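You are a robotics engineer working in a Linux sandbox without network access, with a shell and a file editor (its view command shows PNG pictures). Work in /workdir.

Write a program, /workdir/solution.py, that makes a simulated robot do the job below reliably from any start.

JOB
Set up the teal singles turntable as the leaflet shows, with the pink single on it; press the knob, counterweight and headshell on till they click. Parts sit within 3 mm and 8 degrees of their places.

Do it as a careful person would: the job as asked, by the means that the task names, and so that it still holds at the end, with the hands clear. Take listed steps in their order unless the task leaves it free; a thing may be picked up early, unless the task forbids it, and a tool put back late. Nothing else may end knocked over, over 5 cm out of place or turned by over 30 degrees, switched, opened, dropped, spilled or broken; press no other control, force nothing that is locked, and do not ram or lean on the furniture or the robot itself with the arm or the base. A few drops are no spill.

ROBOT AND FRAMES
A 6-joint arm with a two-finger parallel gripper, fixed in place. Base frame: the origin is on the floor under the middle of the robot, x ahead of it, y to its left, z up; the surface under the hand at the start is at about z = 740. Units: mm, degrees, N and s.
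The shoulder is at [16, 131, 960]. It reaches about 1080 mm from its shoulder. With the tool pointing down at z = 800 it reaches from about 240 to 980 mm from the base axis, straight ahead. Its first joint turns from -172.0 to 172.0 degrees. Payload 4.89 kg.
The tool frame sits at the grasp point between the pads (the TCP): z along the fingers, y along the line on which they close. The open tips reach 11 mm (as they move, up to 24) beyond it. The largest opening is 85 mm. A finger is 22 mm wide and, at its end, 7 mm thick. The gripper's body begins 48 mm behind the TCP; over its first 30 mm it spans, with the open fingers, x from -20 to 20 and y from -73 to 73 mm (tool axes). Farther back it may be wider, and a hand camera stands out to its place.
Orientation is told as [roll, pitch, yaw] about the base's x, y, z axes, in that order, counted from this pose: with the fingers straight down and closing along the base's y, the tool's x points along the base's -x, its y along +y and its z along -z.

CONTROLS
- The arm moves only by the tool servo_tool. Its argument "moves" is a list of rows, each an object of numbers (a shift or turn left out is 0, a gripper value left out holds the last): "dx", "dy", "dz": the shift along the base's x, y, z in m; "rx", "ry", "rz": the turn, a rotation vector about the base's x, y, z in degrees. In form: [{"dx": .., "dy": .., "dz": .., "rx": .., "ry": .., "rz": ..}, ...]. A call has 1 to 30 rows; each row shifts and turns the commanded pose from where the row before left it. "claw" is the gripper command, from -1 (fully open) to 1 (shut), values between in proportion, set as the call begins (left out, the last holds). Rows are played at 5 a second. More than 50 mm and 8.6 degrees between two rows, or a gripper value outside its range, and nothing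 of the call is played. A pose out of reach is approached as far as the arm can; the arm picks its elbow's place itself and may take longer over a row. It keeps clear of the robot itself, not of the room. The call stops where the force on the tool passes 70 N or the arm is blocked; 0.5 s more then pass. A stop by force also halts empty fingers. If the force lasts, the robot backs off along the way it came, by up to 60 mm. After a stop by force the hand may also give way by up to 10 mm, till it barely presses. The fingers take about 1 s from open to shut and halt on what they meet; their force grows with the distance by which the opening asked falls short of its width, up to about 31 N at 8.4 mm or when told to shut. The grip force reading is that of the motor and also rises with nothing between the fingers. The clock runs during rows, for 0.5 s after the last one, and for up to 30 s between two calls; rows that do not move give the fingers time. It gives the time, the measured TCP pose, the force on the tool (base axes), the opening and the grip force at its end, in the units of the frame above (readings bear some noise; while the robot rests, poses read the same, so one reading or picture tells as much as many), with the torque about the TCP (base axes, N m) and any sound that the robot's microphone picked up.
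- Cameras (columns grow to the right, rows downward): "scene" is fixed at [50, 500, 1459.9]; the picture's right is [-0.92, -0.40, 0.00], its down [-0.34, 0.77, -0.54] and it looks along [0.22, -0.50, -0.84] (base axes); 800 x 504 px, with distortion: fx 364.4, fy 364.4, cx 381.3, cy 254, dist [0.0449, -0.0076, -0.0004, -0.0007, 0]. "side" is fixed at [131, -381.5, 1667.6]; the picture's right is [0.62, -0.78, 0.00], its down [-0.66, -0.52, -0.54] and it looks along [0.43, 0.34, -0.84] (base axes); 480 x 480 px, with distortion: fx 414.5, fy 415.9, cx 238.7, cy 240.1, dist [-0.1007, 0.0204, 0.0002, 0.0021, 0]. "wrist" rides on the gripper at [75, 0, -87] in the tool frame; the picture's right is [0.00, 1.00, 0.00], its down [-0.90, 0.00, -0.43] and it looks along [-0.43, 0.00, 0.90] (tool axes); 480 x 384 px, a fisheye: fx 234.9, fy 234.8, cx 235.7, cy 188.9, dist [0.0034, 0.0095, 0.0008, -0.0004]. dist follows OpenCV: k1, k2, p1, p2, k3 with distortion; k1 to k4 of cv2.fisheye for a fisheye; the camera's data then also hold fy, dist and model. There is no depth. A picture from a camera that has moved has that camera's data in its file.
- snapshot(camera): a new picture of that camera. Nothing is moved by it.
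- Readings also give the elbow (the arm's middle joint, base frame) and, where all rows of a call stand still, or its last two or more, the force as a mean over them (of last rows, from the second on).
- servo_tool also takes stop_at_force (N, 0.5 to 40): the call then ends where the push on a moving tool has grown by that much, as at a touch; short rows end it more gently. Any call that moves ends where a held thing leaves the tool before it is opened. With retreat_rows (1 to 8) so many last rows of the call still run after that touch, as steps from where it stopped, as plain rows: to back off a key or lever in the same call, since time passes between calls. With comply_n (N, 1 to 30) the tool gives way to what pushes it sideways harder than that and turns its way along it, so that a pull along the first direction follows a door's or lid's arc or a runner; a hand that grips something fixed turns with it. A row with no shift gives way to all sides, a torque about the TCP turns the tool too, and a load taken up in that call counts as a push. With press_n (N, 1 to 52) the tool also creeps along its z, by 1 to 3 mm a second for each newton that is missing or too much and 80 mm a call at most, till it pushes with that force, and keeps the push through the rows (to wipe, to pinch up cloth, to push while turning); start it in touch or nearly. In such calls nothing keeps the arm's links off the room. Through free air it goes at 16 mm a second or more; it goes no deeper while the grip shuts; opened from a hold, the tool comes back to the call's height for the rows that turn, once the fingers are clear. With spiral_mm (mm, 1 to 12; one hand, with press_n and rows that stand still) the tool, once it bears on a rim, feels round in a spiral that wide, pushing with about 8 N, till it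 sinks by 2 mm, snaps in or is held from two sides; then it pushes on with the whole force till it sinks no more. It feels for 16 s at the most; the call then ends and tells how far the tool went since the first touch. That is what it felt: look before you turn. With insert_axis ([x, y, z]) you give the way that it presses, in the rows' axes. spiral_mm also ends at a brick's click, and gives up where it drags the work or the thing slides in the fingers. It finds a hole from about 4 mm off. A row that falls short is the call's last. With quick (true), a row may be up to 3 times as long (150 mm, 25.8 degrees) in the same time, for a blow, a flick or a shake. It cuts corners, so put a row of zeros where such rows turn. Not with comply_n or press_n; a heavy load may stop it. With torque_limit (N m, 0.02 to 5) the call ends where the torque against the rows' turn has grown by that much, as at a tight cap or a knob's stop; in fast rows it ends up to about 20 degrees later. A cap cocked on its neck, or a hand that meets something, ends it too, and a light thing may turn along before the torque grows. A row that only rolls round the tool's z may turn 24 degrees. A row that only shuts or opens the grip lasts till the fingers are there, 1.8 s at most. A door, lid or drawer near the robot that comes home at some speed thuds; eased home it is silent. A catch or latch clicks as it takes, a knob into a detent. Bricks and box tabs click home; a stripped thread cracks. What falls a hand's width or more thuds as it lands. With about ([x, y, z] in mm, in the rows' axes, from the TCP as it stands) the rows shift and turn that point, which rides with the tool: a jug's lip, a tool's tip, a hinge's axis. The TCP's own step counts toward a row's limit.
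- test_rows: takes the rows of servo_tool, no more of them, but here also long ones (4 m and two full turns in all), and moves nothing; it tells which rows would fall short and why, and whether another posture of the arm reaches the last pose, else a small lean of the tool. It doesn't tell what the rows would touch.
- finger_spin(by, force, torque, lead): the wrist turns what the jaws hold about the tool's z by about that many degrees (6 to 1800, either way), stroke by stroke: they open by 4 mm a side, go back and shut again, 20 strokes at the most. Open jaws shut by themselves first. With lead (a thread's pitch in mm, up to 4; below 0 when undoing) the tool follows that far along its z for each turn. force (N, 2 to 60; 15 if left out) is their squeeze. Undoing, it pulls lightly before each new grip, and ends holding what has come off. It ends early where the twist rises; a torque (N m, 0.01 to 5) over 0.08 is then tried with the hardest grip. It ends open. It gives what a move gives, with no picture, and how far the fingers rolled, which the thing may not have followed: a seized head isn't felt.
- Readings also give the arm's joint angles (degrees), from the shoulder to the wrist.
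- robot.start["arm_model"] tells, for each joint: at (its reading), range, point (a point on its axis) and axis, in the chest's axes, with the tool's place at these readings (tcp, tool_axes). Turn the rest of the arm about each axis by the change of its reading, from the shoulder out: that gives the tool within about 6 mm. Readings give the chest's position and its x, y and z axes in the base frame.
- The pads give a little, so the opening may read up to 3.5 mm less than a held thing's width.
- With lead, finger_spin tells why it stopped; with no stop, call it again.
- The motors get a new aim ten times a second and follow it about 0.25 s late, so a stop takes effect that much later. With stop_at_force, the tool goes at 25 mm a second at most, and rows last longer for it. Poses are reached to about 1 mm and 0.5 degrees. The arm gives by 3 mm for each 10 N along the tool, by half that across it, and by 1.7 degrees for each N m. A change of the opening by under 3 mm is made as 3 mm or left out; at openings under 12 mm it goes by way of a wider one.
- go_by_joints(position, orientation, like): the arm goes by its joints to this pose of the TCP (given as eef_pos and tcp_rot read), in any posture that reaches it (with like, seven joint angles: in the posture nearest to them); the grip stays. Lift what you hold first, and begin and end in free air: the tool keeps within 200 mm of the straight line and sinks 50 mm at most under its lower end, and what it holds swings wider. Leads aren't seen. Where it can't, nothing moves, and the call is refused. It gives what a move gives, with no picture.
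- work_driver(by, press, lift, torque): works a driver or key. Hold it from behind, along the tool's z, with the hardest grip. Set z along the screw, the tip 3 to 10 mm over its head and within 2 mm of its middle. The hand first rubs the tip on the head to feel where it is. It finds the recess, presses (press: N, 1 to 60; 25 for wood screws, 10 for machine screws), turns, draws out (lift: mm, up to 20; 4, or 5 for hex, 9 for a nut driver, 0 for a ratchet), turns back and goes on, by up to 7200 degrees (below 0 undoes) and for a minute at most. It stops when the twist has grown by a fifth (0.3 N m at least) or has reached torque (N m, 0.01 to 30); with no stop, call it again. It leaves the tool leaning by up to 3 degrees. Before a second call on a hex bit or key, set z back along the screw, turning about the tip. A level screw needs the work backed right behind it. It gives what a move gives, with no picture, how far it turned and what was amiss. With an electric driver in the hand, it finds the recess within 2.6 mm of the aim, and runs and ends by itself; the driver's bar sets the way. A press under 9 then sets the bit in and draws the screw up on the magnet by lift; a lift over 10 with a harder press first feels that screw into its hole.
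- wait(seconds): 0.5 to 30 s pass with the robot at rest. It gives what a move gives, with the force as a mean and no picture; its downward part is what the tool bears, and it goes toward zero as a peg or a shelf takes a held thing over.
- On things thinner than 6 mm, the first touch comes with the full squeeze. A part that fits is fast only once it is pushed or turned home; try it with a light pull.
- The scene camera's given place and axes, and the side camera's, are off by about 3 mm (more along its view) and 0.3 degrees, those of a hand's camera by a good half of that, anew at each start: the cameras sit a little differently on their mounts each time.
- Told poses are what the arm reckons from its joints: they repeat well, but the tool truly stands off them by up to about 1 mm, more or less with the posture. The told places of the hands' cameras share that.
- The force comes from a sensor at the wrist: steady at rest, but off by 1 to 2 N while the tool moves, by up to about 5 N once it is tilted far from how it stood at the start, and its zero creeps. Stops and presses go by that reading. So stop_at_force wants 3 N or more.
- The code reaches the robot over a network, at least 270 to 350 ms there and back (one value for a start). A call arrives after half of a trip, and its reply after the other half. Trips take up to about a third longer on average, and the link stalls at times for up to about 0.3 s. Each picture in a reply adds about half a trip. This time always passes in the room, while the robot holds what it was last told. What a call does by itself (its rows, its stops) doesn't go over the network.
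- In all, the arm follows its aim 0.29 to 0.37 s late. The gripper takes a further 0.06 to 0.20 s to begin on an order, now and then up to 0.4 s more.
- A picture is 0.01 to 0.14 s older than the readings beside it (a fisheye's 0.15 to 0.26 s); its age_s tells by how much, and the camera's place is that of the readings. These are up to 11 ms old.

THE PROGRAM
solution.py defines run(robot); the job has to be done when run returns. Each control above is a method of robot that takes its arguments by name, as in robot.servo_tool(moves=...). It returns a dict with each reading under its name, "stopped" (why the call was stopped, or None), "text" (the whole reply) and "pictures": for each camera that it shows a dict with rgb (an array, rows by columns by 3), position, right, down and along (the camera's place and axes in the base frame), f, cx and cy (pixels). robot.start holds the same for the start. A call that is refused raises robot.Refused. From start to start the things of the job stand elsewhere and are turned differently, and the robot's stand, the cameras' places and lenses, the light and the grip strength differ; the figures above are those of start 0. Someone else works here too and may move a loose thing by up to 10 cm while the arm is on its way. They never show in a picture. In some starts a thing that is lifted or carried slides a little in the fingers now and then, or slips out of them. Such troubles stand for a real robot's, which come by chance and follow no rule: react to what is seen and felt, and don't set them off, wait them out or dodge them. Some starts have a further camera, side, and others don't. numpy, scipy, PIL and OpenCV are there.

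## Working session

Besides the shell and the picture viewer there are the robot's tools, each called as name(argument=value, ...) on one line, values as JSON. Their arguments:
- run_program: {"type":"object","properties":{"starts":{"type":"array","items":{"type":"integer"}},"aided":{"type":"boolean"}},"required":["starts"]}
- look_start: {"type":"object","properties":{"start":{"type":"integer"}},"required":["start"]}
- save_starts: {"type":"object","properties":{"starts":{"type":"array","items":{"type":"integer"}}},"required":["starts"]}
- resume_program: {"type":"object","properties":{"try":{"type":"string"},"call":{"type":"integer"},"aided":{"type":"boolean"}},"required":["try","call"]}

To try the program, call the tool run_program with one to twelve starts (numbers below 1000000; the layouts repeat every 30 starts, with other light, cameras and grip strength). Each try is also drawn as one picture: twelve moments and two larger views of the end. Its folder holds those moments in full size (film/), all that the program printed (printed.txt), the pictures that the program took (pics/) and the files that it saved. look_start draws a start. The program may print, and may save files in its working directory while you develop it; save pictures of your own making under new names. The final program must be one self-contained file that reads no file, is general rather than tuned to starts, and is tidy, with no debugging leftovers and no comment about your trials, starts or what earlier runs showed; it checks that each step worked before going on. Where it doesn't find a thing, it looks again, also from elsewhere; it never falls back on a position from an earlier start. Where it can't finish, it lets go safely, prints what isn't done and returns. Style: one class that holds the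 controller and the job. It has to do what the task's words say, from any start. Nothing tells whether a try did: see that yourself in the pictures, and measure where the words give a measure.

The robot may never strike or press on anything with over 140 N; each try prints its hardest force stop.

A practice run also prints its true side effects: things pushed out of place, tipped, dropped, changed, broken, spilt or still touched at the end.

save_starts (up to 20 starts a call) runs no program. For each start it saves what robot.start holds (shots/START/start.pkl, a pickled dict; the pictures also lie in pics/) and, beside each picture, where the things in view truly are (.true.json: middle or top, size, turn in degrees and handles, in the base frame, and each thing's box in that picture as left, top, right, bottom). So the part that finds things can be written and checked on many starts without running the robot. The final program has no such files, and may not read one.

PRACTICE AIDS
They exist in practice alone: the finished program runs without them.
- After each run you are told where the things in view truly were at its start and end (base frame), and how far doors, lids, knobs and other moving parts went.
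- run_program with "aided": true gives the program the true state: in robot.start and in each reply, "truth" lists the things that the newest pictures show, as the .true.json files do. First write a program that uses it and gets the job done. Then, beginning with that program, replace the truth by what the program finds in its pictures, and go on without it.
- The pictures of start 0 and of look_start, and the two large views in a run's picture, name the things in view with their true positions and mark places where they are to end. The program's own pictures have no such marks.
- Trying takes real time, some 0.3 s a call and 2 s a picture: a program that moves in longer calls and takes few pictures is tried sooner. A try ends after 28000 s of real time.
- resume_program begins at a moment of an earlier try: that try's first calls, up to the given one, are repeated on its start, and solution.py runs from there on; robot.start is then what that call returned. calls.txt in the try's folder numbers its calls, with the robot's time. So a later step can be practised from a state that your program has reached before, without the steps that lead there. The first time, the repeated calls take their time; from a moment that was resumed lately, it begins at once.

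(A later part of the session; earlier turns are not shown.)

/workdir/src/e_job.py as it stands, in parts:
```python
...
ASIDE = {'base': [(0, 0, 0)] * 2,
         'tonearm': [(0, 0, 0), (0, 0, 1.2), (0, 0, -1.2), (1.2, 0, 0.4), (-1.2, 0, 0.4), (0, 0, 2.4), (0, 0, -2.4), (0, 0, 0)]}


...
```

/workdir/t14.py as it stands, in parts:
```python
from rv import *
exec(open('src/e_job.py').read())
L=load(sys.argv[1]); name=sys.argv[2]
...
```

View /workdir/runs/034_start253/film.png

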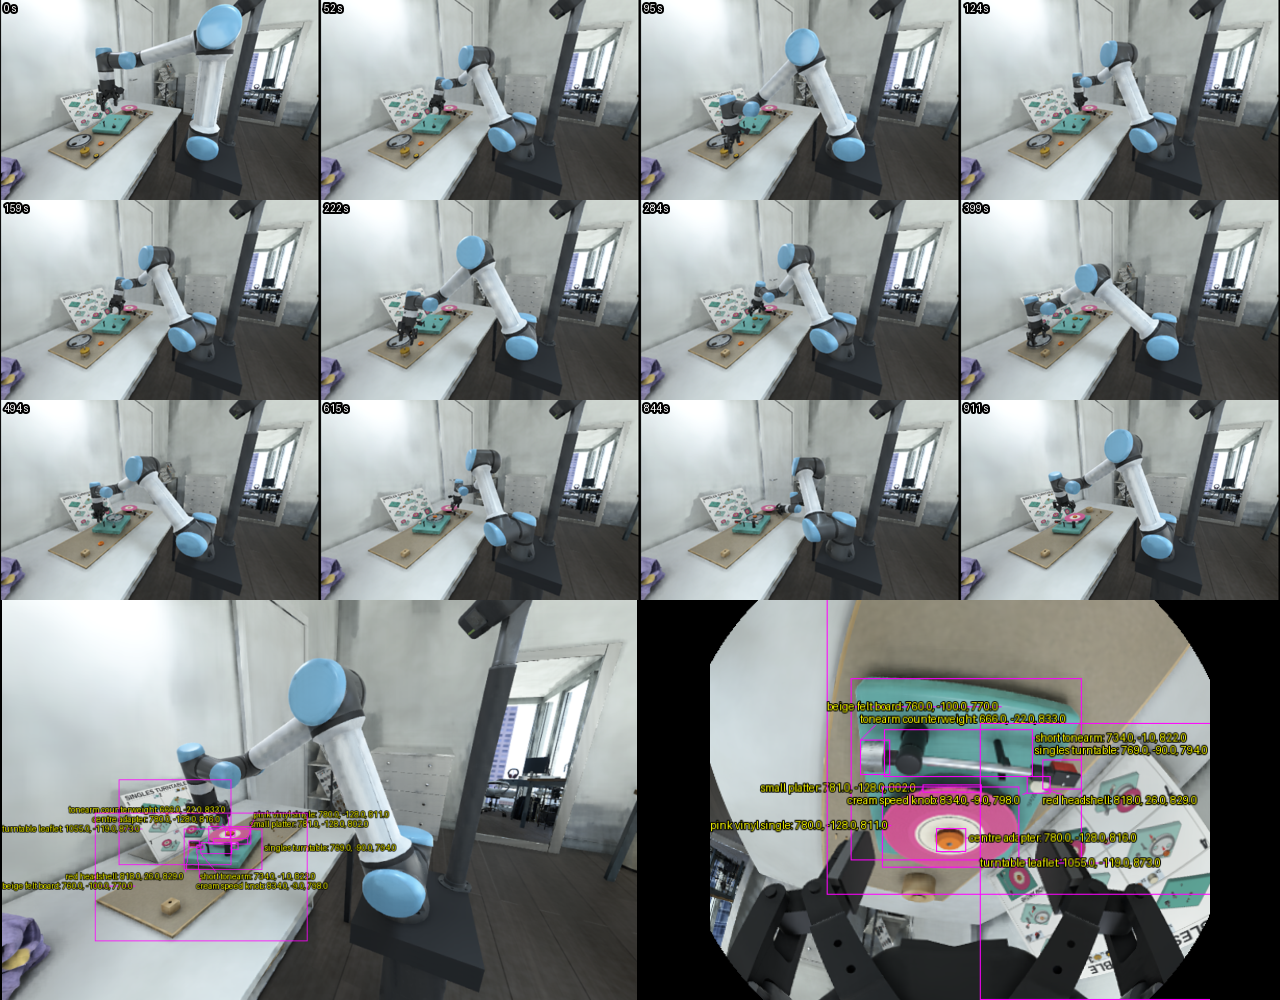

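```bash
cd /workdir && awk '$1>=545 && $1<=600' runs/034_start254/log.txt | cut -c1-170; echo; awk '$1>=575 && $1<=640' runs/034_start236/log.txt | cut -c1-170; echo; awk '$1>=610 && $1<=760' runs/034_start255/log.txt | cut -c1-170; echo; awk '$1>=295 && $1<=420' runs/034_start249/log.txt | cut -c1-170
```

```text
546   headshell p67 at [ 729.9 -303.8  758.3] tilt 2 s1.9 t0.63 e0.41 1.0/0.40 1.0/0.45 1.0/0.45 
546 == headshell [195.8 -41.4 -71.5] False
546 plan headshell 0.5 w15.8 tilt 2
553   refit headshell p68 by [-0.4 -0.5 -0. ] [ 0.  -0.   0.1] t0.69 e0.37 sh1.00
562   gap 16.6 for 15.8 force [0.6, 0.0, -1.0]
569   hold headshell p69 by [-0.4  0.   0. ] [ 0.   0.4 -0. ] s0.27 t0.31 e0.27 sh1.00 
569   loose headshell p69 by [-0.9  0.1  1.1] [ 0.   1.1 -0. ] s0.33 t0.35 e0.29 sh1.00 
569   confirm base p69 by [0.2 0.1 0. ] [-0.   0.  -0.1] e0.47 n192
569   refit tonearm p69 by [ 0.2 -0.1  0. ] [0. 0. 0.] t-0.07 e0.20 sh0.15
577   short 8.5 off [-8.5  0.3  0.3] [0.3, -0.4, -0.7]
577   missed
581   hold headshell p70 by [-0.1  0.2  0. ] [ 0.   0.2 -0. ] s0.31 t0.43 e0.28 sh1.00 
581   loose headshell p70 by [-1.9  0.3  3.1] [0.  0.1 0. ] s0.36 t0.44 e0.31 sh1.00 
581   confirm base p70 by [-0.   0.2 -0. ] [-0.  -0.  -0.1] e0.48 n198
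581   refit tonearm p70 by [-0.  0.  0.] [-0.   0.  -0.1] t-0.10 e0.20 sh0.15
590     heard: snap 15.8
590   short 0.9 off [-0.9  0.2  0. ] [0.5, -0.6, 0.2]

580   gap 16.1 for 15.8 force [1.3, 0.3, 0.2]
598   hold headshell p67 by [-0.4  0.2  0. ] [ 0.   0.1 -0. ] s0.38 t0.52 e0.28 sh1.00 
598   loose headshell p67 by [-3.8  0.2  5.1] [ 0.  -6.3  0. ] s0.42 t0.54 e0.30 sh1.00 
598   confirm base p67 by [ 0.  -0.2 -0. ] [ 0. -0. -0.] e0.60 n401
598   refit tonearm p67 by [-0.4 -0.2  0. ] [ 0.  -0.  -0.2] t0.57 e0.28 sh0.32
605   short 6.8 off [-0.1  6.8  0.5] [0.8, 0.4, 0.7]
605   short 6.8 off [-0.1  6.8  0.5] [0.8, 0.4, 0.7]
606   missed
611   hold headshell p68 by [-0.   0.1  0. ] [ 0.   0.  -0.1] s0.40 t0.50 e0.30 sh1.00 
611   loose headshell p68 by [-1.1  0.   2.2] [ 0.  -5.3 -0.1] s0.45 t0.49 e0.33 sh1.00 
611   confirm base p68 by [ 0.1 -0.1 -0. ] [-0.  0. -0.] e0.56 n416
611   refit tonearm p68 by [-0.2 -0.8 -0. ] [ 0.  -0.   0.2] t0.54 e0.26 sh0.32
620     heard: snap 16.1
620   short 0.4 off [-0.6  0.4 -0.1] [0.3, 3.9, 0.8]
640   confirm base p71 by [0.1 0.2 0. ] [-0.   0.1  0.1] e0.51 n2385
640   refit tonearm p71 by [ 0.4  0.3 -0.1] [0.1 0.1 0.3] t0.30 e0.42 sh0.98
640   refit headshell p71 by [-0.1  0.8  0.1] [ 0.1  0.2 -0.2] t0.18 e0.49 sh0.96

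614   headshell p66 at [ 729.8 -254.   758.3] tilt 1 s2.2 t0.64 e0.47 1.0/0.49 1.0/0.51 1.0/0.49 
614 == headshell [195.1 -41.3 -72.4] False
614 plan headshell 0.5 w15.8 tilt 1
621   refit headshell p67 by [-0.3 -0.7 -0. ] [-0. -0.  0.] t0.68 e0.39 sh1.00
632   gap 0.0 for 15.8 force [0.3, -0.2, -0.6]
640 !! the headshell is not between the fingers
662   headshell p72 at [ 749.2 -315.3  757.9] tilt 0 s1.3 t0.28 e0.39 1.0/0.37 1.0/0.44 1.0/0.44 0.0/0.00 0.0/0.00 
681   confirm base p76 by [-0.1  0.1 -0. ] [ 0.  -0.   0.1] e0.57 n2734
698   headshell p79 at [ 748.9 -314.6  758.4] tilt 1 s2.1 t0.63 e0.44 1.0/0.46 1.0/0.48 1.0/0.46 
698 == headshell [255.9 -20.1 -72.9] False
698 plan headshell 0.4 w15.8 tilt 1
704   refit headshell p80 by [-0.1 -0.8 -0. ] [-0. -0. -0.] t0.58 e0.38 sh1.00
716   gap 16.0 for 15.8 force [0.0, 0.3, 0.1]
729   hold headshell p81 by [-0.5  0.  -0.1] [-0.  0. -0.] s0.37 t0.31 e0.33 sh1.00 
729   loose headshell p81 by [-0.2  0.  -0.3] [-0.   1.1 -0. ] s0.38 t0.33 e0.32 sh1.00 
729   confirm base p81 by [-0.   0.1  0. ] [ 0. -0. -0.] e0.59 n223
729   refit tonearm p81 by [0.3 0.  0. ] [-0.  0.  0.] t-0.08 e0.20 sh0.15
738     heard: snap 16.0
738   short 1.3 off [-1.3  0.3  0.2] [-0.9, -0.2, -0.8]
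756   confirm base p84 by [ 0.1 -0.  -0.1] [-0.1  0.  -0.1] e0.54 n2185
756   refit tonearm p84 by [ 0.1  0.1 -0.1] [ 0.1 -0.1 -0. ] t0.05 e0.45 sh0.93
756   refit headshell p84 by [-0.6  0.   0.5] [ 0.   0.2 -0.1] t0.58 e0.47 sh0.93

302   refit knob p38 by [-0.   0.8 -0. ] [ 0.  0. -0.] t0.74 e0.42 sh1.00
313   gap 0.0 for 22 force [0.2, 0.1, 0.3]
320 !! the knob is not between the fingers
340   knob p43 at [ 641.4 -523.9  747.1] tilt 0 s2.4 t0.85 e0.48 1.0/0.48 1.0/0.55 0.5/0.54 0.0/0.00 0.0/0.00 
358   confirm base p47 by [ 0.1  0.2 -0. ] [-0.  -0.  -0.1] e0.56 n1739
376   knob p50 at [ 641.3 -523.6  747.5] tilt 1 s2.2 t0.91 e0.36 1.0/0.44 1.0/0.27 1.0/0.43 
376 == knob [415.3 -12.9 -50.3] False
376 plan knob 0.9 w22 tilt 1
382   refit knob p51 by [-0.4 -0.1 -0. ] [ 0. -0.  0.] t0.82 e0.27 sh1.00
393   gap 21.8 for 22 force [-0.1, 0.0, 1.1]
405   hold knob p52 by [-0.8 -0.1 -0.2] [ 0.   0.3 -0. ] s0.42 t0.55 e0.24 sh1.00 
405   loose knob p52 by [-0.1 -0.1 -1.2] [-0.   1.4  0. ] s0.48 t0.53 e0.28 sh1.00 
405   confirm base p52 by [-0.5  0.4  0. ] [ 0. -0.  0.] e0.56 n228
412   short 6.8 off [ 0.2 -0.   6.8] [0.3, 0.2, 0.7]
412   short 6.8 off [ 0.2 -0.   6.8] [0.3, 0.2, 0.7]
413   short 2.1 off [ 0.5 -0.3  2.1] [0.7, 0.2, 0.2]
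415     heard: snap 21.8
```

```bash
cd /workdir && for r in 017 018 021 027 030 033 034; do grep -H '!!' runs/${r}_*/log.txt; done | sed 's/.*!! //' | sort | uniq -c | sort -rn; for r in 021 030 033 034; do for d in runs/${r}_*; do echo -n "$(basename $d | cut -d_ -f2 | sed s/start//):$(grep -c 'slipped' $d/log.txt)/$(grep -c ' slid' $d/log.txt) "; done; echo; done; grep -h "plan single\|annulus" runs/0{21,30,33,34}_*/log.txt | cut -d' ' -f2- | sort | uniq -c
```

```text
     11 the weight was not found
      9 spilled
      7 the weight slipped out of the fingers
      3 the wheel slipped out of the fingers
      3 the tonearm slipped out of the fingers
      3 the hub slipped out of the fingers
      2 the wheel is not between the fingers
      2 the wheel has moved
      2 the platter slipped out of the fingers
      2 the knob is not between the fingers
      2 the knob has moved
      2 no grip suits the weight
      1 the weight is not between the fingers
      1 the tonearm was not found
      1 the tonearm is not between the fingers
      1 the hub is not between the fingers
      1 the headshell is not between the fingers
      1 the arm stopped in row 7: the held thing left the tool; the commanded pose is now the measured one
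      1 the arm stopped in row 4: the arm was blocked (arm near the robot's body); the commanded pose is now the measured one
200:0/0 201:0/0 202:0/0 203:0/0 204:0/0 205:1/1 206:0/0 207:0/0 208:0/0 209:0/0 210:0/0 211:0/0 
224:0/0 225:1/1 226:0/0 227:0/0 228:0/0 229:0/0 230:1/0 231:1/1 232:0/0 233:0/0 234:0/0 235:0/0 
236:0/1 237:0/0 238:0/0 239:0/0 240:1/1 241:0/0 242:0/0 243:1/0 244:0/0 245:0/1 246:0/0 247:2/0 
236:0/1 248:0/0 249:1/0 250:0/0 251:0/0 252:0/0 253:2/0 254:1/0 255:0/1 256:1/0 257:0/0 266:0/1 
      1 plan single [(-10, 14, -1, -90), (-20, 3, -1, -90)]
      1 plan single [(-10, 14, -1, -90), (0, 3, -1, -90)]
      7 plan single [(-10, 14, -1, 90), (-10, 3, -1, 90)]
      1 plan single [(-10, 14, -1, 90), (-20, 12, -1, 90)]
      7 plan single [(-10, 14, -1, 90), (-20, 3, -1, 90)]
      5 plan single [(-10, 14, -1, 90), (0, 3, -1, 90)]
     10 plan single [(-10, 14, -1, 90), (10, 3, -1, 90)]
      1 plan single [(-40, 14, -1, 90), (-60, 18, -1, 90)]
      1 plan single [(0, 14, -1, -90), (-20, 3, -1, -90)]
      3 plan single [(50, 11, 1, 90), (80, 6, 1, 90)]
      2 plan single [(50, 11, 1, 90), (80, 9, 1, 90)]
      1 plan single [(60, 11, 1, 90), (90, 6, 1, 90)]
      2 plan single [(60, 8, 1, 90), (80, 3, 1, 90)]
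      1 plan single [(60, 8, 1, 90), (80, 6, 1, 90)]
      2 plan single [(60, 8, 1, 90), (80, 9, 1, 90)]
      1 plan single [(60, 8, 1, 90), (90, 3, 1, 90)]
      1 plan single [(70, 8, 1, 90), (80, 6, 1, 90)]
```

```bash
cd /workdir && cat src/d_plan.py | sed -n 30,420p
```

```text
    """The turns of a part, in its own frame, that make no difference."""
    turns = SPINS if MODELS[name].symmetric else SPINS[::12] if name == 'platter' else SPINS[:1]
    if name == 'wheel':
        turns = np.vstack([turns, about(MODELS[name].heart, turn(X, 180)) @ turns])
    return turns


def nearest_alike(name, T, other):
    """Of the poses that are as good as T, the one turned most like the other."""
    poses = T @ alike(name)
    T = poses[(poses[:, :3, :3] * other[:3, :3]).sum((1, 2)).argmax()]
    if MODELS[name].symmetric:
        T = T @ turn(Z, heading(other[:3, 0] @ T[:3, :3]))
    return T


# ---------------------------------------------------------------- planning grips and ways

def site(width, frames, contact, cost=0.0, betas=range(-180, 180, 10)):
    """A place to grip: frames whose y is the closing line, and the points between the pads, 1 mm apart."""
    return SimpleNamespace(width=width, frames=np.array(frames), contact=contact, cost=cost, betas=betas)


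def stretch(length, axis):
    return (np.arange(round(length)) - (round(length) - 1) / 2)[:, None] * axis


def round_site(radius, low, high, cost=0.0, frame=np.eye(4), step=360, betas=range(-180, 180, 10)):
    frames = [frame @ turn(Z, yaw) @ shift(0, 0, (low + high) / 2) @ DOWN for yaw in range(0, 360, step)]
    return site(2 * radius, frames, stretch(high - low, Z), cost, betas)


def flat_site(low, high, radius, cost=2.0):
    """A grip on the two faces of a round part."""
    return site(high - low, [shift(0, 0, (low + high) / 2) @ ALONG_Y], np.vstack([stretch(2 * radius, X), stretch(2 * radius, Z)]),
                cost, (0,))


SITES = {
    'wheel': [round_site(15, 0, 10), flat_site(0, 10, 14)],
    'hub': [round_site(3.4, 9, 30), round_site(24.7, 0, 9), round_site(4, -22, 0, 0.5)],
    'knob': [round_site(11, 0, 16), flat_site(0, 16, 10)],
    'adapter': [round_site(18.7, 0, 8), flat_site(0, 13, 14)],
    'weight': [round_site(12.8, -9, 9), flat_site(-9, 9, 12)],
    'tonearm': [round_site(10.5, 12, 40, step=90), round_site(10.5, 2, 23, 0.3, step=90),
                round_site(3.7, -48, -16, 2, shift(0, 0, TUBE_Z) @ ALONG_Y, 6, (-105, -90, -75, 75, 90, 105))],
    'headshell': [site(15.8, [shift(0, -21, -2) @ turn(Z, yaw) @ DOWN for yaw in (90, -90)],
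                       np.vstack([stretch(24, X), stretch(12, Z)])),
                  site(42.7, [shift(0, -14.3, 1) @ turn(Z, yaw) @ DOWN for yaw in (0, 180)],
                       np.vstack([stretch(5, X), stretch(5, Z)]), 1.5),
                  site(15.6, [shift(0, -21, -3.9) @ ALONG_Y], np.vstack([stretch(15, X), stretch(24, Z)]), 2)],
}
PLATTER_WIDTH, PLATTER_OPENING = 55, 78
SINGLE_WIDTH, SINGLE_OPENING = 72, 79
PINCH, PINCH_OPENING, OVER_CONE = 9.5, 18, 10.4


def crowding(world, tools, points):
    """For each tool pose a cost that grows as its points near the solids; it is infinite where they may touch."""
    margin = 1 + 0.03 * (points[:, 2].max() - points[:, 2])
    costs = [np.zeros(0)]
    for first in range(0, len(tools), 500):
        batch = tools[first:first + 500]
        slack = (distances(world, apply_each(batch, points)).reshape(-1, len(batch), len(points)) - margin).min(2)
        costs.append(np.where(slack.min(0) < 0, np.inf, ((1 - slack / 5).clip(0) ** 2).sum(0)))
    return np.concatenate(costs)


@lru_cache(None)
def grips(name):
    """Sets of ways to hold a part: the tool's poses in the part's frame with their costs, width and openings."""
    if name == 'platter':
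        betas = np.arange(-12, 13, 4)
        tools = np.array([shift(0, 0, 13) @ turn(X, beta) @ turn(Z, 90) @ DOWN @ shift(0, 0, 9.5 - tip_reach(PLATTER_WIDTH))
                          for beta in betas])
        return [SimpleNamespace(tools=tools, costs=np.abs(betas) / 20, width=PLATTER_WIDTH, openings=[PLATTER_OPENING])]
    if name == 'single':
        tool = shift(0, 87.5 - SINGLE_WIDTH / 2, 2.2 + tip_reach(SINGLE_WIDTH)) @ DOWN
        return [SimpleNamespace(tools=np.array([tool, tool @ turn(Z, 180)]), costs=np.zeros(2), width=SINGLE_WIDTH,
                                openings=[SINGLE_OPENING])]
    sets = []
    for s in SITES[name]:
        tip = tip_reach(s.width)
        offsets = np.array([turn(Y, beta) @ shift(aside, 0, depth - tip) for beta in s.betas for aside in range(-9, 10, 3)
                            for depth in (*range(-3, 10), 11, 13, 16, 19)])
        x, _, z = apply_each(np.linalg.inv(offsets), s.contact).transpose(2, 0, 1)
        touch = (np.minimum(11 - np.abs(x), tip - z) / 2).clip(0, 1).sum(1)
        costs = s.cost + 8 / touch.clip(1) + (x.mean(1) / 10) ** 2
        tools = (s.frames[:, None] @ offsets[touch > 3]).reshape(-1, 4, 4)
        costs = np.tile(costs[touch > 3], len(s.frames))
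        costs += crowding(pack([(np.eye(4), part) for part in MODELS[name].bulk]), tools, hand(round(s.width + 8)).corners)
        sets.append(SimpleNamespace(tools=tools[costs < 9], costs=costs[costs < 9], width=s.width,
                                    openings=[s.width + 18, s.width + 10]))
    return sets


def nearby(placed, point, reach):
    return pack([entry for entry, d in zip(placed, distances(pack(placed), point)[:, 0]) if d < reach])


def lean_costs(tools, steep):
    """For each tool pose a cost that grows as it leans or turns its camera away from the robot."""
    tilt = np.degrees(np.arccos(-tools[:, 2, 2].clip(-1, 1)))
    facing = (unit(tools[:, :2, 0]) * unit(tools[:, :2, 3])).sum(1)
    return np.where(tilt < 68, (tilt / steep) ** 2 + 0.15 * (1 + facing), np.inf)


def rough_costs(placed, parts, held, steep):
    """For each grip of a set and each pose of the part, a quick lower bound on the cost of standing there."""
    tools = (parts[None] @ held.tools[:, None]).reshape(-1, 4, 4)
    costs = lean_costs(tools, steep)
    fine = np.isfinite(costs)
    costs[fine] += crowding(nearby(placed, parts[0, :3, 3], 90), tools[fine], hand(round(held.width)).corners)
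    return costs.reshape(len(held.tools), len(parts))


def like_any(tools, others):
    """Which tool poses set the fingers much as one of the others does."""
    like = np.zeros(tools.shape[:-2], bool)
    for T in others:
        turned_alike = np.abs(tools[..., :3, 1] @ T[:3, 1]) * (tools[..., :3, 2] @ T[:3, 2]) > 0.92
        like |= turned_alike & (np.linalg.norm((tools - T)[..., :3, 3], axis=-1) < 20)
    return like


def arm_cost(world, tool, wrist=1):
    """What it costs the arm to hold a tool pose; infinite where it can't, or where its wrist would touch."""
    joints = arm_joints(tool, wrist)
    if joints is None or distance(world, arm_pose(joints)[1]).min() < 66:
        return np.inf
    room = np.minimum(joints - JOINT_RANGE[:, 0], JOINT_RANGE[:, 1] - joints)
    return ((1 - np.r_[room, abs(joints[4]) - 12] / 25).clip(0) ** 2).sum()


def stand_cost(world, tool, width, opening, steps):
    """The cost of a tool pose beyond its rough one: shut, open, and shifted by each of the steps."""
    moves = [shift(step) @ tool for step in steps]
    cost = arm_cost(world, tool) + max(arm_cost(world, T) for T in moves) / 2
    if cost < np.inf:
        cost += crowding(world, tool[None], hand(round(width)).points)[0] / 4
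    if cost < np.inf:
        cost += crowding(world, np.array([tool] + moves), hand(round(opening)).points).max() / 2
    return cost


def place_cost(world, tool, width, opening, back):
    return stand_cost(world, tool, width, opening, [back, back + 25 * Z, -15 * tool[:3, 2], -45 * tool[:3, 2]])


def cheapest(bounds, evaluate, limit):
    """The best of at most limit options, taken in the order of their lower bounds; evaluate gives (cost, result)."""
    best = (np.inf, None)
    for i in np.argsort(bounds)[:limit]:
        if bounds[i] >= best[0] - 0.05:
            break
        best = min(best, evaluate(i), key=lambda option: option[0])
    return best


def plan_grip(name, T, placed, goals, back, failed=()):
    """The best grip for taking a part from T to one of the goal poses, which it enters from back; None if none does.

    The fingers are not set again as they were in one of the failed tool poses.
    """
    world, body, starts = pack(placed), MODELS[name].body, T @ alike(name)

    def picking(held, grip, k, rough):
        tool = starts[k] @ grip
        steps = [-d * tool[:3, 2] for d in (12, 25, 45)] + [40 * Z]
        options = [(rough + 0.4 * i + stand_cost(world, tool, held.width, opening, steps), (starts[k], opening))
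                   for i, opening in enumerate(held.openings)]
        return min(options, key=lambda option: option[0])

    def placing(held, grip, k, rough):
        return rough + place_cost(world, goals[k] @ grip, held.width, held.openings[-1], back), goals[k]

    def best_of(held):
        at_start, at_goal = rough_costs(placed, starts, held, 45), rough_costs(placed, goals, held, 35)
        at_start[like_any(starts[None] @ held.tools[:, None], failed)] = np.inf

        def both(i):
            grip = held.tools[i]
            ways = grip @ np.array([shift(0, 0, -d) for d in (0, 8, 20)])
            if name in SITES and np.isinf(crowding(body, ways, hand(round(held.width + 7)).points)).any():
                return np.inf, None
            goal_cost, goal = cheapest(at_goal[i], lambda k: placing(held, grip, k, at_goal[i, k]), 8)
            if goal is None:
                return np.inf, None
            pick_cost, pick = cheapest(at_start[i], lambda k: picking(held, grip, k, at_start[i, k]), 8)
            cost = held.costs[i] + pick_cost + goal_cost
            return cost, pick and SimpleNamespace(cost=cost, grip=grip, width=held.width, start=pick[0], opening=pick[1],
                                                  release=held.openings[-1], give=4.5)
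        bounds = held.costs + at_start.min(1) + at_goal.min(1)
        first = cheapest(bounds, both, 25)
        return first if first[1] else cheapest(bounds, both, 250)

    return min((best_of(held) for held in grips(name)), key=lambda option: option[0])[1]


def plan_grab(name, T, placed, failed):
    """A grip wherever there is room for the fingers, in which a small part may turn as they shut; None if there is none."""
    world, shape, best = pack(placed), MODELS[name], SimpleNamespace(cost=np.inf)
    for pitch, aside, depth, yaw in product((0, -25, 25), (0, -5, 5), (6, 2), range(0, 360, 10)) if name in SITES else ():
        tool = tool_at(apply(T, shape.heart), yaw, pitch) @ shift(aside, 0, 0)
        x, y, _ = apply(inverse(tool) @ T, shape.hull).T
        between = y[np.abs(x) < 12]
        width = np.ptp(between)
        cost = width / 10 + abs(aside) / 5 + abs(pitch) / 40 - depth / 4
        if width < 70 and cost < best.cost and not like_any(tool, failed):
            tool = tool @ shift(0, between.min() + width / 2, depth - tip_reach(width))
            cost += stand_cost(world, tool, 0.8 * width, width + 9, [-d * tool[:3, 2] for d in (12, 25, 45)])
            if cost < best.cost:
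                best = SimpleNamespace(cost=cost, grip=inverse(T) @ tool, width=width, start=T, opening=width + 9,
                                       release=width + 9, give=width)
    return best if best.cost < np.inf else None


def plan_place(held, placed, goals, back):
    """Of the goal poses the best one for a part that is in the hand already; None if the grip suits none."""
    world, tools = pack(placed), goals @ inverse(held.T)
    world.half -= 1
    leans = lean_costs(tools, 35)
    return cheapest(leans, lambda k: (leans[k] + place_cost(world, tools[k], held.width, held.release, back), goals[k]), 48)[1]


def level_tool(centre, yaw, pitch, roll):
    """The tool pinching the single's edge: it points along yaw at the centre, its fingers above and below."""
    return (shift(centre) @ turn(Z, yaw) @ shift(PINCH - 87.5, 0, 0) @ turn(Y, 90 + pitch) @ turn(Z, roll)
            @ shift(0, 0, -tip_reach(2)))


def drawn_back(tool):
    return shift(-30 * unit(tool[:3, 2] * (1, 1, 0))) @ tool


def plan_pinch(T, placed, goal, height):
    """The best way to pinch the single at T and bring it to a height over its goal; None if there is none."""
    world, middle, centre = pack(placed), apply(T, MODELS['single'].middle), goal[:3, 3] + height * Z

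    def stance(point, pitches, wrist, roll, placing):
        best = (np.inf, 0, 0)
        for pitch, yaw in ((pitch, yaw) for pitch in pitches for yaw in range(-150, 151, 10)):
            tool = level_tool(point, yaw, pitch, roll)
            above = shift((20 + 2.7 * pitch) * Z) @ tool if placing else level_tool(point + 30 * Z, yaw, 0, roll)
            poses = [tool, drawn_back(tool), above]
            cost = (pitch / 12) ** 2
            if cost < best[0]:
                cost += max(arm_cost(world, P, wrist) for P in poses)
            if cost < best[0]:
                best = min(best, (cost + crowding(world, np.array(poses), hand(PINCH_OPENING).points).max(), yaw, pitch))
        return SimpleNamespace(cost=best[0], yaw=best[1], pitch=best[2], wrist=wrist, roll=roll)

    plans = []
    for roll in (90, -90):
        picks = [stance(middle, range(8, 27, 3), wrist, roll, False) for wrist in (1, -1)]
        places = [stance(centre, range(0, 28, 3), wrist, roll, True) for wrist in (1, -1)]
        plans += [(pick.cost + place.cost + abs(pick.yaw - place.yaw) / 80 + 3 * (pick.wrist != place.wrist), pick, place)
                  for pick in picks for place in places]
    cost, pick, place = min(plans, key=lambda plan: plan[0])
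    return SimpleNamespace(pick=pick, place=place, centre=centre, goal=goal) if cost < np.inf else None


def roomy_spot(name, T, board, placed, used):
    """A spot with room around it, on the board or the table before it, near a part at T and away from used spots.

    The single is to lean on the board's front edge, because lying flat it gives the fingers no hold,
    and the counterweight stays on the felt, because it would roll away on the table.
    """
    reach = MODELS[name].size / 2
    rows = [x for x in range(-135 if name == 'weight' else -240, 120, 15) if abs(x + 170) > reach + 8]
    grid = apply(board, [(x, y, -10 * (x < -200)) for x in ([-195] if name == 'single' else rows) for y in range(-390, 391, 15)])
    things = pack([(P, s) for P, s in placed if s is not TABLE and s.tone != 'felt'])
    room = distance(things, grid + 10 * Z).clip(None, reach + 120)
    awkward = 25 * (grid[:, 2] < BOARD_Z - 5) + 0.5 * (np.abs(np.hypot(*grid.T[:2]) - 660) - 120).clip(0)
    awkward += sum(0.3 * (100 - np.linalg.norm(grid - spot, axis=1)).clip(0) for spot in used)
    return grid[(room - awkward - 0.06 * np.linalg.norm(grid - T[:3, 3], axis=1)).argmax()]


def rests(name, attitude, spot):
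    """For each of a dozen headings, the like poses of a part that lies in an attitude at a spot."""
    shape = MODELS[name]
    spins = alike(name)[::3] if shape.symmetric else alike(name)
    return [lying(shape, shift(spot) @ yaw @ attitude @ shift(-shape.middle) @ spins, spot[2] + attitude[2, 3])
            for yaw in SPINS[::2]]


def viewpoint(world, others, target, yaw, near):
    """A free tool pose from which the camera sees a target past the other things, along about this yaw, or None."""
    for aside, farther, pitch in product((0, 20, -20, 40, -40), (0, 25, 60), (20, 5)):
        T = tool_at((0, 0, 0), yaw + aside, pitch)
        T = shift(target - apply(T @ HAND_CAMERA, (near + farther) * Z)) @ T
        eye = apply(T, HAND_CAMERA[:3, 3])
        if (arm_cost(world, T) < 1 and distance(world, apply(T, hand(85).points)).min() > 15
                and not hidden(others, target + 25 * unit(eye - target), eye)[0]):
            return T
    return None


def raised(T, height, wrist):
    """The pose lifted to a height, and drawn in as far as the arm's reach needs."""
    for pull in (0, 15, 30, 60, 100) if height > T[2, 3] else ():
        above = shift((height - T[2, 3]) * Z - pull * unit(T[:3, 3] * (1, 1, 0))) @ T
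        if arm_joints(above, wrist) is not None:
            return above
    return T


def lowered(world, sweep, points, most):
    """The tool poses of a sweep, each let down as far as it and its neighbours stay clear."""
    def drop(T, housings):
        for by in np.arange(0, most, 8):
            down = -(by + 8) * Z
            if distance(world, apply(T, points) + down).min() < 17 or distance(world, housings + down).min() < 68:
                return by
        return most

    drops = minimum_filter1d([drop(*stance) for stance in sweep], 3)
    return [shift(-by * Z) @ T for by, (T, _) in zip(drops, sweep)]


def route(world, start, goal, points, wrist, low):
    """Legs of poses that take the tool, with the points it carries, clear from start to goal; None if none do.

    A low route keeps close above whatever it passes.
    """
    ends = [distance(world, apply(T, points)).min() for T in (start, goal)]
    for lift in (0, 15, 30, 50, 75, 100, 140, 200, 280) if ends[1] > 0 else ():
        height = min(start[2, 3], goal[2, 3]) + lift
        A, B = raised(start, height, wrist), raised(goal, height, wrist)
        first, last = arm_joints(A, wrist, slack=8), arm_joints(B, wrist, slack=8)
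        if first is None or last is None:
            continue
        count = int(max(apart(A, B)[0] / 42, apart(A, B)[1] / 7.5, np.abs(last - first).max() / 9)) + 1
        sweep = [arm_pose(first + t * (last - first)) for t in np.linspace(0, 1, 2 * count + 1)]
        path = [blend(start, A, 0.5)] + [T for T, _ in sweep] + [blend(B, goal, 0.5)]
        needs = [min(14, ends[0] - 1 + 0.2 * sum(apart(T, start)), ends[1] - 1 + 0.2 * sum(apart(T, goal))) for T in path]
        if (all(distance(world, housings).min() > 64 for _, housings in sweep)
                and all(distance(world, apply(T, points)).min() > need for T, need in zip(path, needs))):
            if low:
                return [lowered(world, sweep, points, lift) + [goal]]
            return [[A]] * (A is not start) + [[T for T, _ in sweep[2::2]]] + [[goal]] * (B is not goal)
    return None
```

```bash
cd /workdir && python - <<'E'
p='src/e_job.py'; s=open(p).read()
s=s.replace("""         'tonearm': [(0, 0, 0), (0, 0, 1.2), (0, 0, -1.2), (1.2, 0, 0.4), (-1.2, 0, 0.4), (0, 0, 2.4), (0, 0, -2.4), (0, 0, 0)]}
""","""         'tonearm': [(0, 0, 0.4), (0, 0, 1.5), (0, 0, -0.8), (1.2, 0, 0.6), (-1.2, 0, 0.6), (0, 0, 2.7), (0, 0, -2), (0, 0, 0.4)]}
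""")
open(p,'w').write(s)
E
python build.py final && python -m pyflakes solution.py 2>&1 | head; grep -n "#D\|open(\|pickle\|truth\|import " solution.py; awk '{ if (length($0)>m) m=length($0) } END {print m}' solution.py; sed -n 1,330p solution.py
```

```text
1961 lines
python3.13: No module named pyflakes
6:from contextlib import suppress
7:from functools import lru_cache
8:from itertools import product
9:from types import SimpleNamespace
11:import cv2
12:import numpy as np
13:from scipy.ndimage import minimum_filter1d
14:from scipy.spatial.transform import Rotation
1412:    def in_the_open(self, name, T):
1424:            return self.in_the_open(name, found.T), score
1532:                if found.edges < 0.17 or not self.in_the_open(name, found.T):
131
"""Assembles the teal singles turntable from its loose parts, in the leaflet's order.

Every part has a small solid model. The models are fitted to the hand camera's pictures, grips are
planned against them, and each fit is made by feel and then checked by eye. Units: mm, degrees, N.
"""
from contextlib import suppress
from functools import lru_cache
from itertools import product
from types import SimpleNamespace

import cv2
import numpy as np
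from scipy.ndimage import minimum_filter1d
from scipy.spatial.transform import Rotation

X, Y, Z = np.eye(3)


# ---------------------------------------------------------------- poses (4 x 4 matrices)

def unit(v):
    v = np.asarray(v, float)
    return v / np.maximum(np.linalg.norm(v, axis=-1, keepdims=True), 1e-9)


def pose(rotation=np.eye(3), position=(0, 0, 0)):
    T = np.eye(4)
    T[:3, :3], T[:3, 3] = rotation, position
    return T


def shift(*v):
    return pose(position=np.ravel(v))


def turn(axis, degrees):
    return pose(Rotation.from_rotvec(np.asarray(axis, float) * degrees, degrees=True).as_matrix())


def inverse(T):
    return pose(T[:3, :3].T, -T[:3, :3].T @ T[:3, 3])


def apply(T, points):
    return np.asarray(points, float) @ T[:3, :3].T + T[:3, 3]


def apply_each(poses, points):
    return points @ poses[:, :3, :3].transpose(0, 2, 1) + poses[:, None, :3, 3]


def rotation_vector(R):
    return Rotation.from_matrix(R).as_rotvec(degrees=True)


def angle_between(a, b):
    return float(np.degrees(np.arccos(np.clip(unit(a) @ unit(b), -1, 1))))


def heading(v):
    return float(np.degrees(np.arctan2(v[1], v[0])))


def wrap(degrees):
    return (degrees + 180) % 360 - 180


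def swing(a, b):
    """The shortest turn that takes direction a to direction b."""
    axis = np.cross(a, b)
    if np.linalg.norm(axis) < 1e-8:
        axis = np.cross(a, X if abs(unit(a)[0]) < 0.9 else Y)
    return turn(unit(axis), angle_between(a, b))


def about(point, T):
    return shift(point) @ T @ shift(-np.asarray(point))


def blend(A, B, t):
    R = turn(rotation_vector(B[:3, :3] @ A[:3, :3].T), t)[:3, :3] @ A[:3, :3]
    return pose(R, A[:3, 3] + t * (B[:3, 3] - A[:3, 3]))


def apart(A, B):
    """Distance and angle between two poses."""
    return (float(np.linalg.norm(A[:3, 3] - B[:3, 3])),
            float(np.linalg.norm(rotation_vector(A[:3, :3] @ B[:3, :3].T))))


# ---------------------------------------------------------------- solid models

ALONG_Y = turn(X, -90)


def rod(radius, low, high, at=(0, 0), tone=None, top=None, frame=np.eye(4), drawn=True):
    """A cylinder or cone along the z of frame; drawn tells whether its edges show in pictures."""
    return rimmed(SimpleNamespace(round=True, T=frame @ shift(*at, (low + high) / 2), tone=tone, drawn=drawn,
                                  half=np.array([radius, radius, (high - low) / 2]), top=top or radius))


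def block(x, y, z, tone=None, frame=np.eye(4), drawn=True):
    span = np.array([x, y, z], float)
    return rimmed(SimpleNamespace(round=False, T=frame @ shift(span.mean(1)), tone=tone, drawn=drawn,
                                  half=(span[:, 1] - span[:, 0]) / 2))


def ring(radius, z, at=(0, 0), frame=np.eye(4)):
    """Points and tangents of a circular edge."""
    a = np.linspace(0, 2 * np.pi, int(np.clip(radius * 3, 12, 72)), endpoint=False)
    points = np.c_[at[0] + radius * np.cos(a), at[1] + radius * np.sin(a), np.full_like(a, z)]
    return np.c_[apply(frame, points), np.c_[-np.sin(a), np.cos(a), 0 * a] @ frame[:3, :3].T]


def line(a, b):
    """Points and tangents of a straight edge."""
    a, b = np.array(a, float), np.array(b, float)
    n = int(np.clip(np.linalg.norm(b - a) / 2.5, 2, 24))
    t = (np.arange(n)[:, None] + 0.5) / n
    return np.c_[a + t * (b - a), np.tile(unit(b - a), (n, 1))]


def rimmed(s):
    """Adds its edges to a solid: points with tangents, and the points alone as its rim."""
    if s.round:
        edges = [ring(s.half[0], -s.half[2], frame=s.T), ring(s.top, s.half[2], frame=s.T)]
    else:
        corners = [np.array([x, y, z]) for x in (-1, 1) for y in (-1, 1) for z in (-1, 1)]
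        edges = [line(apply(s.T, c * s.half), apply(s.T, (c + 2 * axis) * s.half))
                 for c in corners for axis in np.eye(3) if c @ axis < 0]
    s.edges = np.vstack(edges)
    s.rim = s.edges[:, :3] if s.round else np.vstack([s.edges[:, :3], apply(s.T, corners * s.half)])
    return s


def reframed(T, s, **changes):
    return rimmed(SimpleNamespace(**{**vars(s), 'T': T @ s.T, **changes}))


def solid_skin(s, spacing):
    """Points on a solid's surface with their normals, about spacing apart."""
    def steps(half):
        n = max(1, int(round(2 * half / spacing)))
        return (np.arange(n) + 0.5) * 2 * half / n - half
    rows = []
    for k in ([2] if s.round else range(3)):
        i, j = (k + 1) % 3, (k + 2) % 3
        u, v = (g.ravel() for g in np.meshgrid(steps(s.half[i]), steps(s.half[j])))
        for side in (-1, 1):
            face = np.zeros((len(u), 6))
            face[:, i], face[:, j], face[:, k], face[:, 3 + k] = u, v, side * s.half[k], side
            rows.append(face[np.hypot(u, v) < (s.top if side > 0 else s.half[0])] if s.round else face)
    if s.round:
        for z in steps(s.half[2]):
            r = np.interp(z, [-s.half[2], s.half[2]], [s.half[0], s.top])
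            a = steps(np.pi * r) / r
            rows.append(np.c_[r * np.cos(a), r * np.sin(a), 0 * a + z, np.cos(a), np.sin(a), 0 * a])
    rows = np.vstack(rows)
    return np.c_[apply(s.T, rows[:, :3]), rows[:, 3:] @ s.T[:3, :3].T]


def pack(placed):
    """Stacks (pose, solid) pairs for distance and sight tests."""
    T = np.array([inverse(P @ s.T) for P, s in placed]).reshape(-1, 4, 4)
    return SimpleNamespace(R=T[:, :3, :3], t=T[:, :3, 3],
                           half=np.array([s.half for _, s in placed]).reshape(-1, 3),
                           core=np.array([min(s.half[0], s.top) if s.round else 0 for _, s in placed]),
                           round=np.array([s.round for _, s in placed], bool))


def local_points(solids, points):
    return np.asarray(points, float).reshape(-1, 3) @ solids.R.transpose(0, 2, 1) + solids.t[:, None]


def distances(solids, points):
    """Signed distances from each solid to each point."""
    x, y, z = np.abs(solids.R @ np.asarray(points, float).reshape(-1, 3).T + solids.t[..., None]).transpose(1, 0, 2)
    r = solids.round
    x[r], y[r] = np.sqrt(x[r] ** 2 + y[r] ** 2), -1e3
    x, y, z = (v - half[:, None] for v, half in zip((x, y, z), solids.half.T))
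    return np.sqrt(x.clip(0) ** 2 + y.clip(0) ** 2 + z.clip(0) ** 2) + np.maximum(np.maximum(x, y), z).clip(None, 0)


def distance(solids, points):
    return distances(solids, points).min(0, initial=1e3)


def hidden(solids, points, eye, grow=-0.3):
    """Which points a solid hides from the eye."""
    p = local_points(solids, points)
    d = local_points(solids, eye) - p + 1e-9
    half = solids.half[:, None] + grow
    a, b = (-half - p) / d, (half - p) / d
    enter, leave = np.minimum(a, b).max(2), np.maximum(a, b).min(2)
    dd, pd = (d[..., :2] ** 2).sum(2), (p[..., :2] * d[..., :2]).sum(2)
    root = pd ** 2 - dd * ((p[..., :2] ** 2).sum(2) - (solids.core[:, None] + grow) ** 2)
    width = np.sqrt(np.maximum(root, 0))
    r = solids.round[:, None]
    enter = np.where(r, np.maximum(enter, (-pd - width) / dd), enter)
    leave = np.where(r, np.minimum(leave, (-pd + width) / dd), leave)
    return ((enter < leave) & (leave > 0) & (enter < 1)).any(0)


def model(*solids, symmetric=False, heart=None, radius=None, telling=None):
    """A thing's solids with its edges, its outermost points, and its skin with the tone of each point.

    It is spotted by a blob of its telling tones around its heart; left out, these are its first solid's.
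    """
    body = pack([(np.eye(4), s) for s in solids])
    hull = np.vstack([s.rim for s in solids])
    size = float(np.linalg.norm(np.ptp(hull, axis=0)))
    palette = list(dict.fromkeys(s.tone for s in solids if s.tone))
    skins = [(solid_skin(s, max(2.0, size / 45)), palette.index(s.tone)) for s in solids if s.tone]
    skin, tones = np.vstack([k for k, _ in skins]), np.concatenate([[t] * len(k) for k, t in skins])
    outside = distance(body, skin[:, :3] + 0.02 * skin[:, 3:]) > 0
    bulk = [s for i, s in enumerate(solids) if distances(body, s.rim)[:i].max(1).min(initial=1) > 0.2]
    return SimpleNamespace(solids=solids, bulk=bulk, body=body, hull=hull, size=size, symmetric=symmetric, palette=palette,
                           edges=np.vstack([s.edges for s in solids if s.drawn]), skin=skin[outside],
                           tones=tones[outside], middle=(hull.min(0) + hull.max(0)) / 2,
                           telling=[palette.index(tone) for tone in telling or palette[:1]],
                           heart=solids[0].T[:3, 3] if heart is None else np.array(heart, float),
                           radius=radius or solids[0].half[0])


# ---------------------------------------------------------------- the things of the job

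TABLE_Z, BOARD_Z, DECK_Z, PLATTER_Z = 740.0, 750.0, 790.0, 809.6
SPINDLE, WHEEL_PIN, KNOB_SHAFT, POST, REST = (-40, 0), (-40, 55), (58, -86), (95, 50), (95, -30)
TUBE_Z = 31.5
ON_TUBE = dict(at=(0, -TUBE_Z), frame=ALONG_Y)

FITTINGS = [rod(10, 0, 0.6, SPINDLE, 'gold'), rod(3.9, 0, 0.65, SPINDLE, 'black'), rod(2.25, 0, 8.6, (-40, 36.5), 'gold'),
            rod(2.8, 0, 8.5, WHEEL_PIN), rod(2.9, 0, 9.2, KNOB_SHAFT),
            rod(12.8, 0, 11, POST, 'black'), rod(5, 11, 34, POST), rod(3.7, 0, 33, REST, 'black'),
            *[block(x, (-33, -27), z, 'black', drawn=False)
              for x, z in (((86, 104), (33, 37)), ((84, 89), (37, 48)), ((101, 106), (37, 48)))]]

MODELS = {
    'deck': model(*FITTINGS),
    'board': model(
        block((-170, 170), (-420, 420), (-10, 0), 'felt'),
        *[block(*span, 'wood', drawn=False) for span in (
            ((-105, -65), (335, 375), (0, 28)), ((-78, -58), (-329, -321), (0, 28)),
            ((-141, -136), (-214, -196), (0, 2.5)), ((-120, -115), (-214, -196), (0, 2.5)))],
        *[rod(*size, 'wood', drawn=False) for size in (
            (36, 0, 45, (62, -300)), (17.5, 45, 50, (62, -300)), (4, 0, 16, (-68, -245)))], heart=(0, 0, 0), radius=250),
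    'base': model(block((-140, 140), (-110, 110), (-40, 0), 'teal'), *FITTINGS, heart=(0, 0, 0), radius=110),
    'hub': model(rod(24.7, 0, 9, tone='gold'), rod(3.4, 9, 30, tone='steel'), rod(3.4, 30, 32.5, top=1.5),
                 rod(4, -22, 0, tone='steel'), rod(2.6, -23.4, -22, top=4), symmetric=True),
    'wheel': model(rod(15, 0.2, 9.8, tone='black'), rod(11.2, 0.15, 9.85, tone='gold'), rod(3.3, 0.1, 9.9),
                   symmetric=True, radius=12, telling=['gold']),
    'platter': model(rod(75, 0, 16, tone='black'), rod(75.05, 0.5, 15, tone='steel', drawn=False),
                     rod(61.1, 15, 16.05, tone='steel'), rod(3.5, 15, 16.1, tone='black'),
                     rod(15.7, 15, 16.1, (43, 0)), rod(15.7, 15, 16.1, (-43, 0)), telling=['black', 'steel']),
    'adapter': model(rod(18.7, 0, 8, tone='orange'), rod(18.7, 8, 13.1, tone='orange', top=14),
                     rod(3.4, -0.05, 13.15), symmetric=True),
    'knob': model(rod(10.8, 0.1, 15.9, tone='cream'), rod(3.5, 0.05, 1, tone='shade'), symmetric=True),
    'tonearm': model(rod(10.5, 0, 39.7, tone='black'), rod(6, 10, 20, tone='black', **ON_TUBE),
                     rod(3.8, 20, 40.4, tone='steel', **ON_TUBE), rod(3.7, -104, -10, tone='steel', **ON_TUBE),
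                     block((-5.2, 5.2), (-115.6, -104), (TUBE_Z - 5.2, TUBE_Z + 5.1), 'black')),
    'headshell': model(block((-7.9, 7.9), (-35.7, -8), (1, 3.9), 'black'),
                       block((-7.7, 7.7), (-33.3, -9.2), (-11.7, 1), 'red'),
                       block((-5.9, 5.9), (-8, 0), (-4.8, 4.6), 'black'),
                       block((-2.5, 2.5), (0, 7), (-2.3, 2.7), 'steel'),
                       heart=(0, -18, -3), radius=11, telling=['black', 'red']),
    'weight': model(rod(12.8, -9, 9, tone='steel'), rod(5.7, -9.05, 9.05), symmetric=True),
    'single': model(rod(87.5, 0, 2, tone='pink'), rod(44.8, -0.05, 2.05, tone='cream'), rod(19, -0.1, 2.1),
                    symmetric=True, telling=['pink', 'cream']),
}
LEAFLET = block((0, 400), (-420, 420), (-20, 320), frame=shift(186, 0, -10) @ turn(Y, 29.5))
CLUTTER = block((-10, 400), (560, 1000), (-10, 140))
TABLE = block((150, 1500), (-1200, 1500), (TABLE_Z - 100, TABLE_Z))


# ---------------------------------------------------------------- the hand and the arm

DOWN = pose(np.diag([-1.0, 1, -1]))
HAND_CAMERA = shift(75.2, 0, -88.1) @ turn(Y, -25.5) @ turn(Z, 90)


def tip_reach(gap):
    """How far the finger tips stand beyond the TCP at an opening."""
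    return float(np.sqrt(57.5 ** 2 - (gap / 2 - 5.7) ** 2) - 33)


def finger_solids(gap):
    tip, y = tip_reach(gap), gap / 2
    solids = []
    for side in (np.eye(4), turn(Z, 180)):
        solids += [block((-11, 11), (y, y + 7.5), (tip - 38, tip), frame=side),
                   block((-8, 8), (y + 7, y + 13), (tip - 38, tip - 14), frame=side),
                   block((-14, 14), (y + 1, y + 15), (tip - 52, tip - 36), frame=side)]
        for width, a, b in ((12, (y + 12, tip - 47), (y + 25.5, tip - 52)),
                            (12, (y + 25.5, tip - 51), (56.5 + gap * 0.07, -63.5 - gap * 0.27)),
                            (19.5, (y + 7.5, tip - 44.5), (13.2, -77.5))):
            run = np.array([0, b[0] - a[0], b[1] - a[1]])
            solids.append(block((-width, width), (-6, 6), (-5, np.linalg.norm(run) + 5),
                                frame=side @ shift(0, *a) @ swing(Z, run)))
    return solids


PALM = [block((-32, 32), (-38, 38), (-100, -62)), rod(44, -190, -95), block((-62, -38), (-20, 20), (-135, -92)),
        block((-17, 17), (-17, 17), (-28, 2), frame=HAND_CAMERA), block((40, 80), (-8, 8), (-135, -100))]


@lru_cache(None)
def hand(gap):
    """The hand at an opening (whole mm): its solids, points all over it, and the outermost of these."""
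    solids = finger_solids(gap)
    points = [s.rim for s in solids[:2] + solids[6:8]]
    points += [solid_skin(s, 5 if i % 6 == 0 else 9)[:, :3] for i, s in enumerate(solids)]
    points += [s.rim[::-3] for s in solids + PALM] + [solid_skin(s, 20)[:, :3] for s in PALM]
    points = np.vstack(points)
    _, keep = np.unique(np.round(points / np.where(points[:, 2:] > -10, 2.5, 9)), axis=0, return_index=True)
    ways = np.array([(x, y, z) for x in (-3, -1, 1, 3) for y in (-3, -1, 1, 3) for z in (0.2, 2, 30)])
    return SimpleNamespace(solids=solids + PALM[:2], points=points[keep],
                           corners=points[np.unique((points @ ways.T).argmax(0))])


SHOULDER = np.array([60.0, 0, 960])
UPPER_ARM, FOREARM, SIDESTEP, WRIST, TOOL = 425.0, 392.0, 134.0, 100.0, 242.0
JOINT_RANGE = np.array([[-168, 168], [-93, 110], [3, 162], [-62, 269], [-165, 165], [-171, 171]])


def arm_pose(joints):
    """The tool's pose at six joint angles, and the centres of the wrist's housings."""
    q1, q2, q3, q4, q5, q6 = np.radians(joints)
    out, left = np.array([np.cos(q1), np.sin(q1), 0]), np.array([-np.sin(q1), np.cos(q1), 0])
    elbow = SHOULDER + UPPER_ARM * (np.sin(q2) * out + np.cos(q2) * Z)
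    wrist = elbow + FOREARM * (np.sin(q2 + q3) * out + np.cos(q2 + q3) * Z)
```

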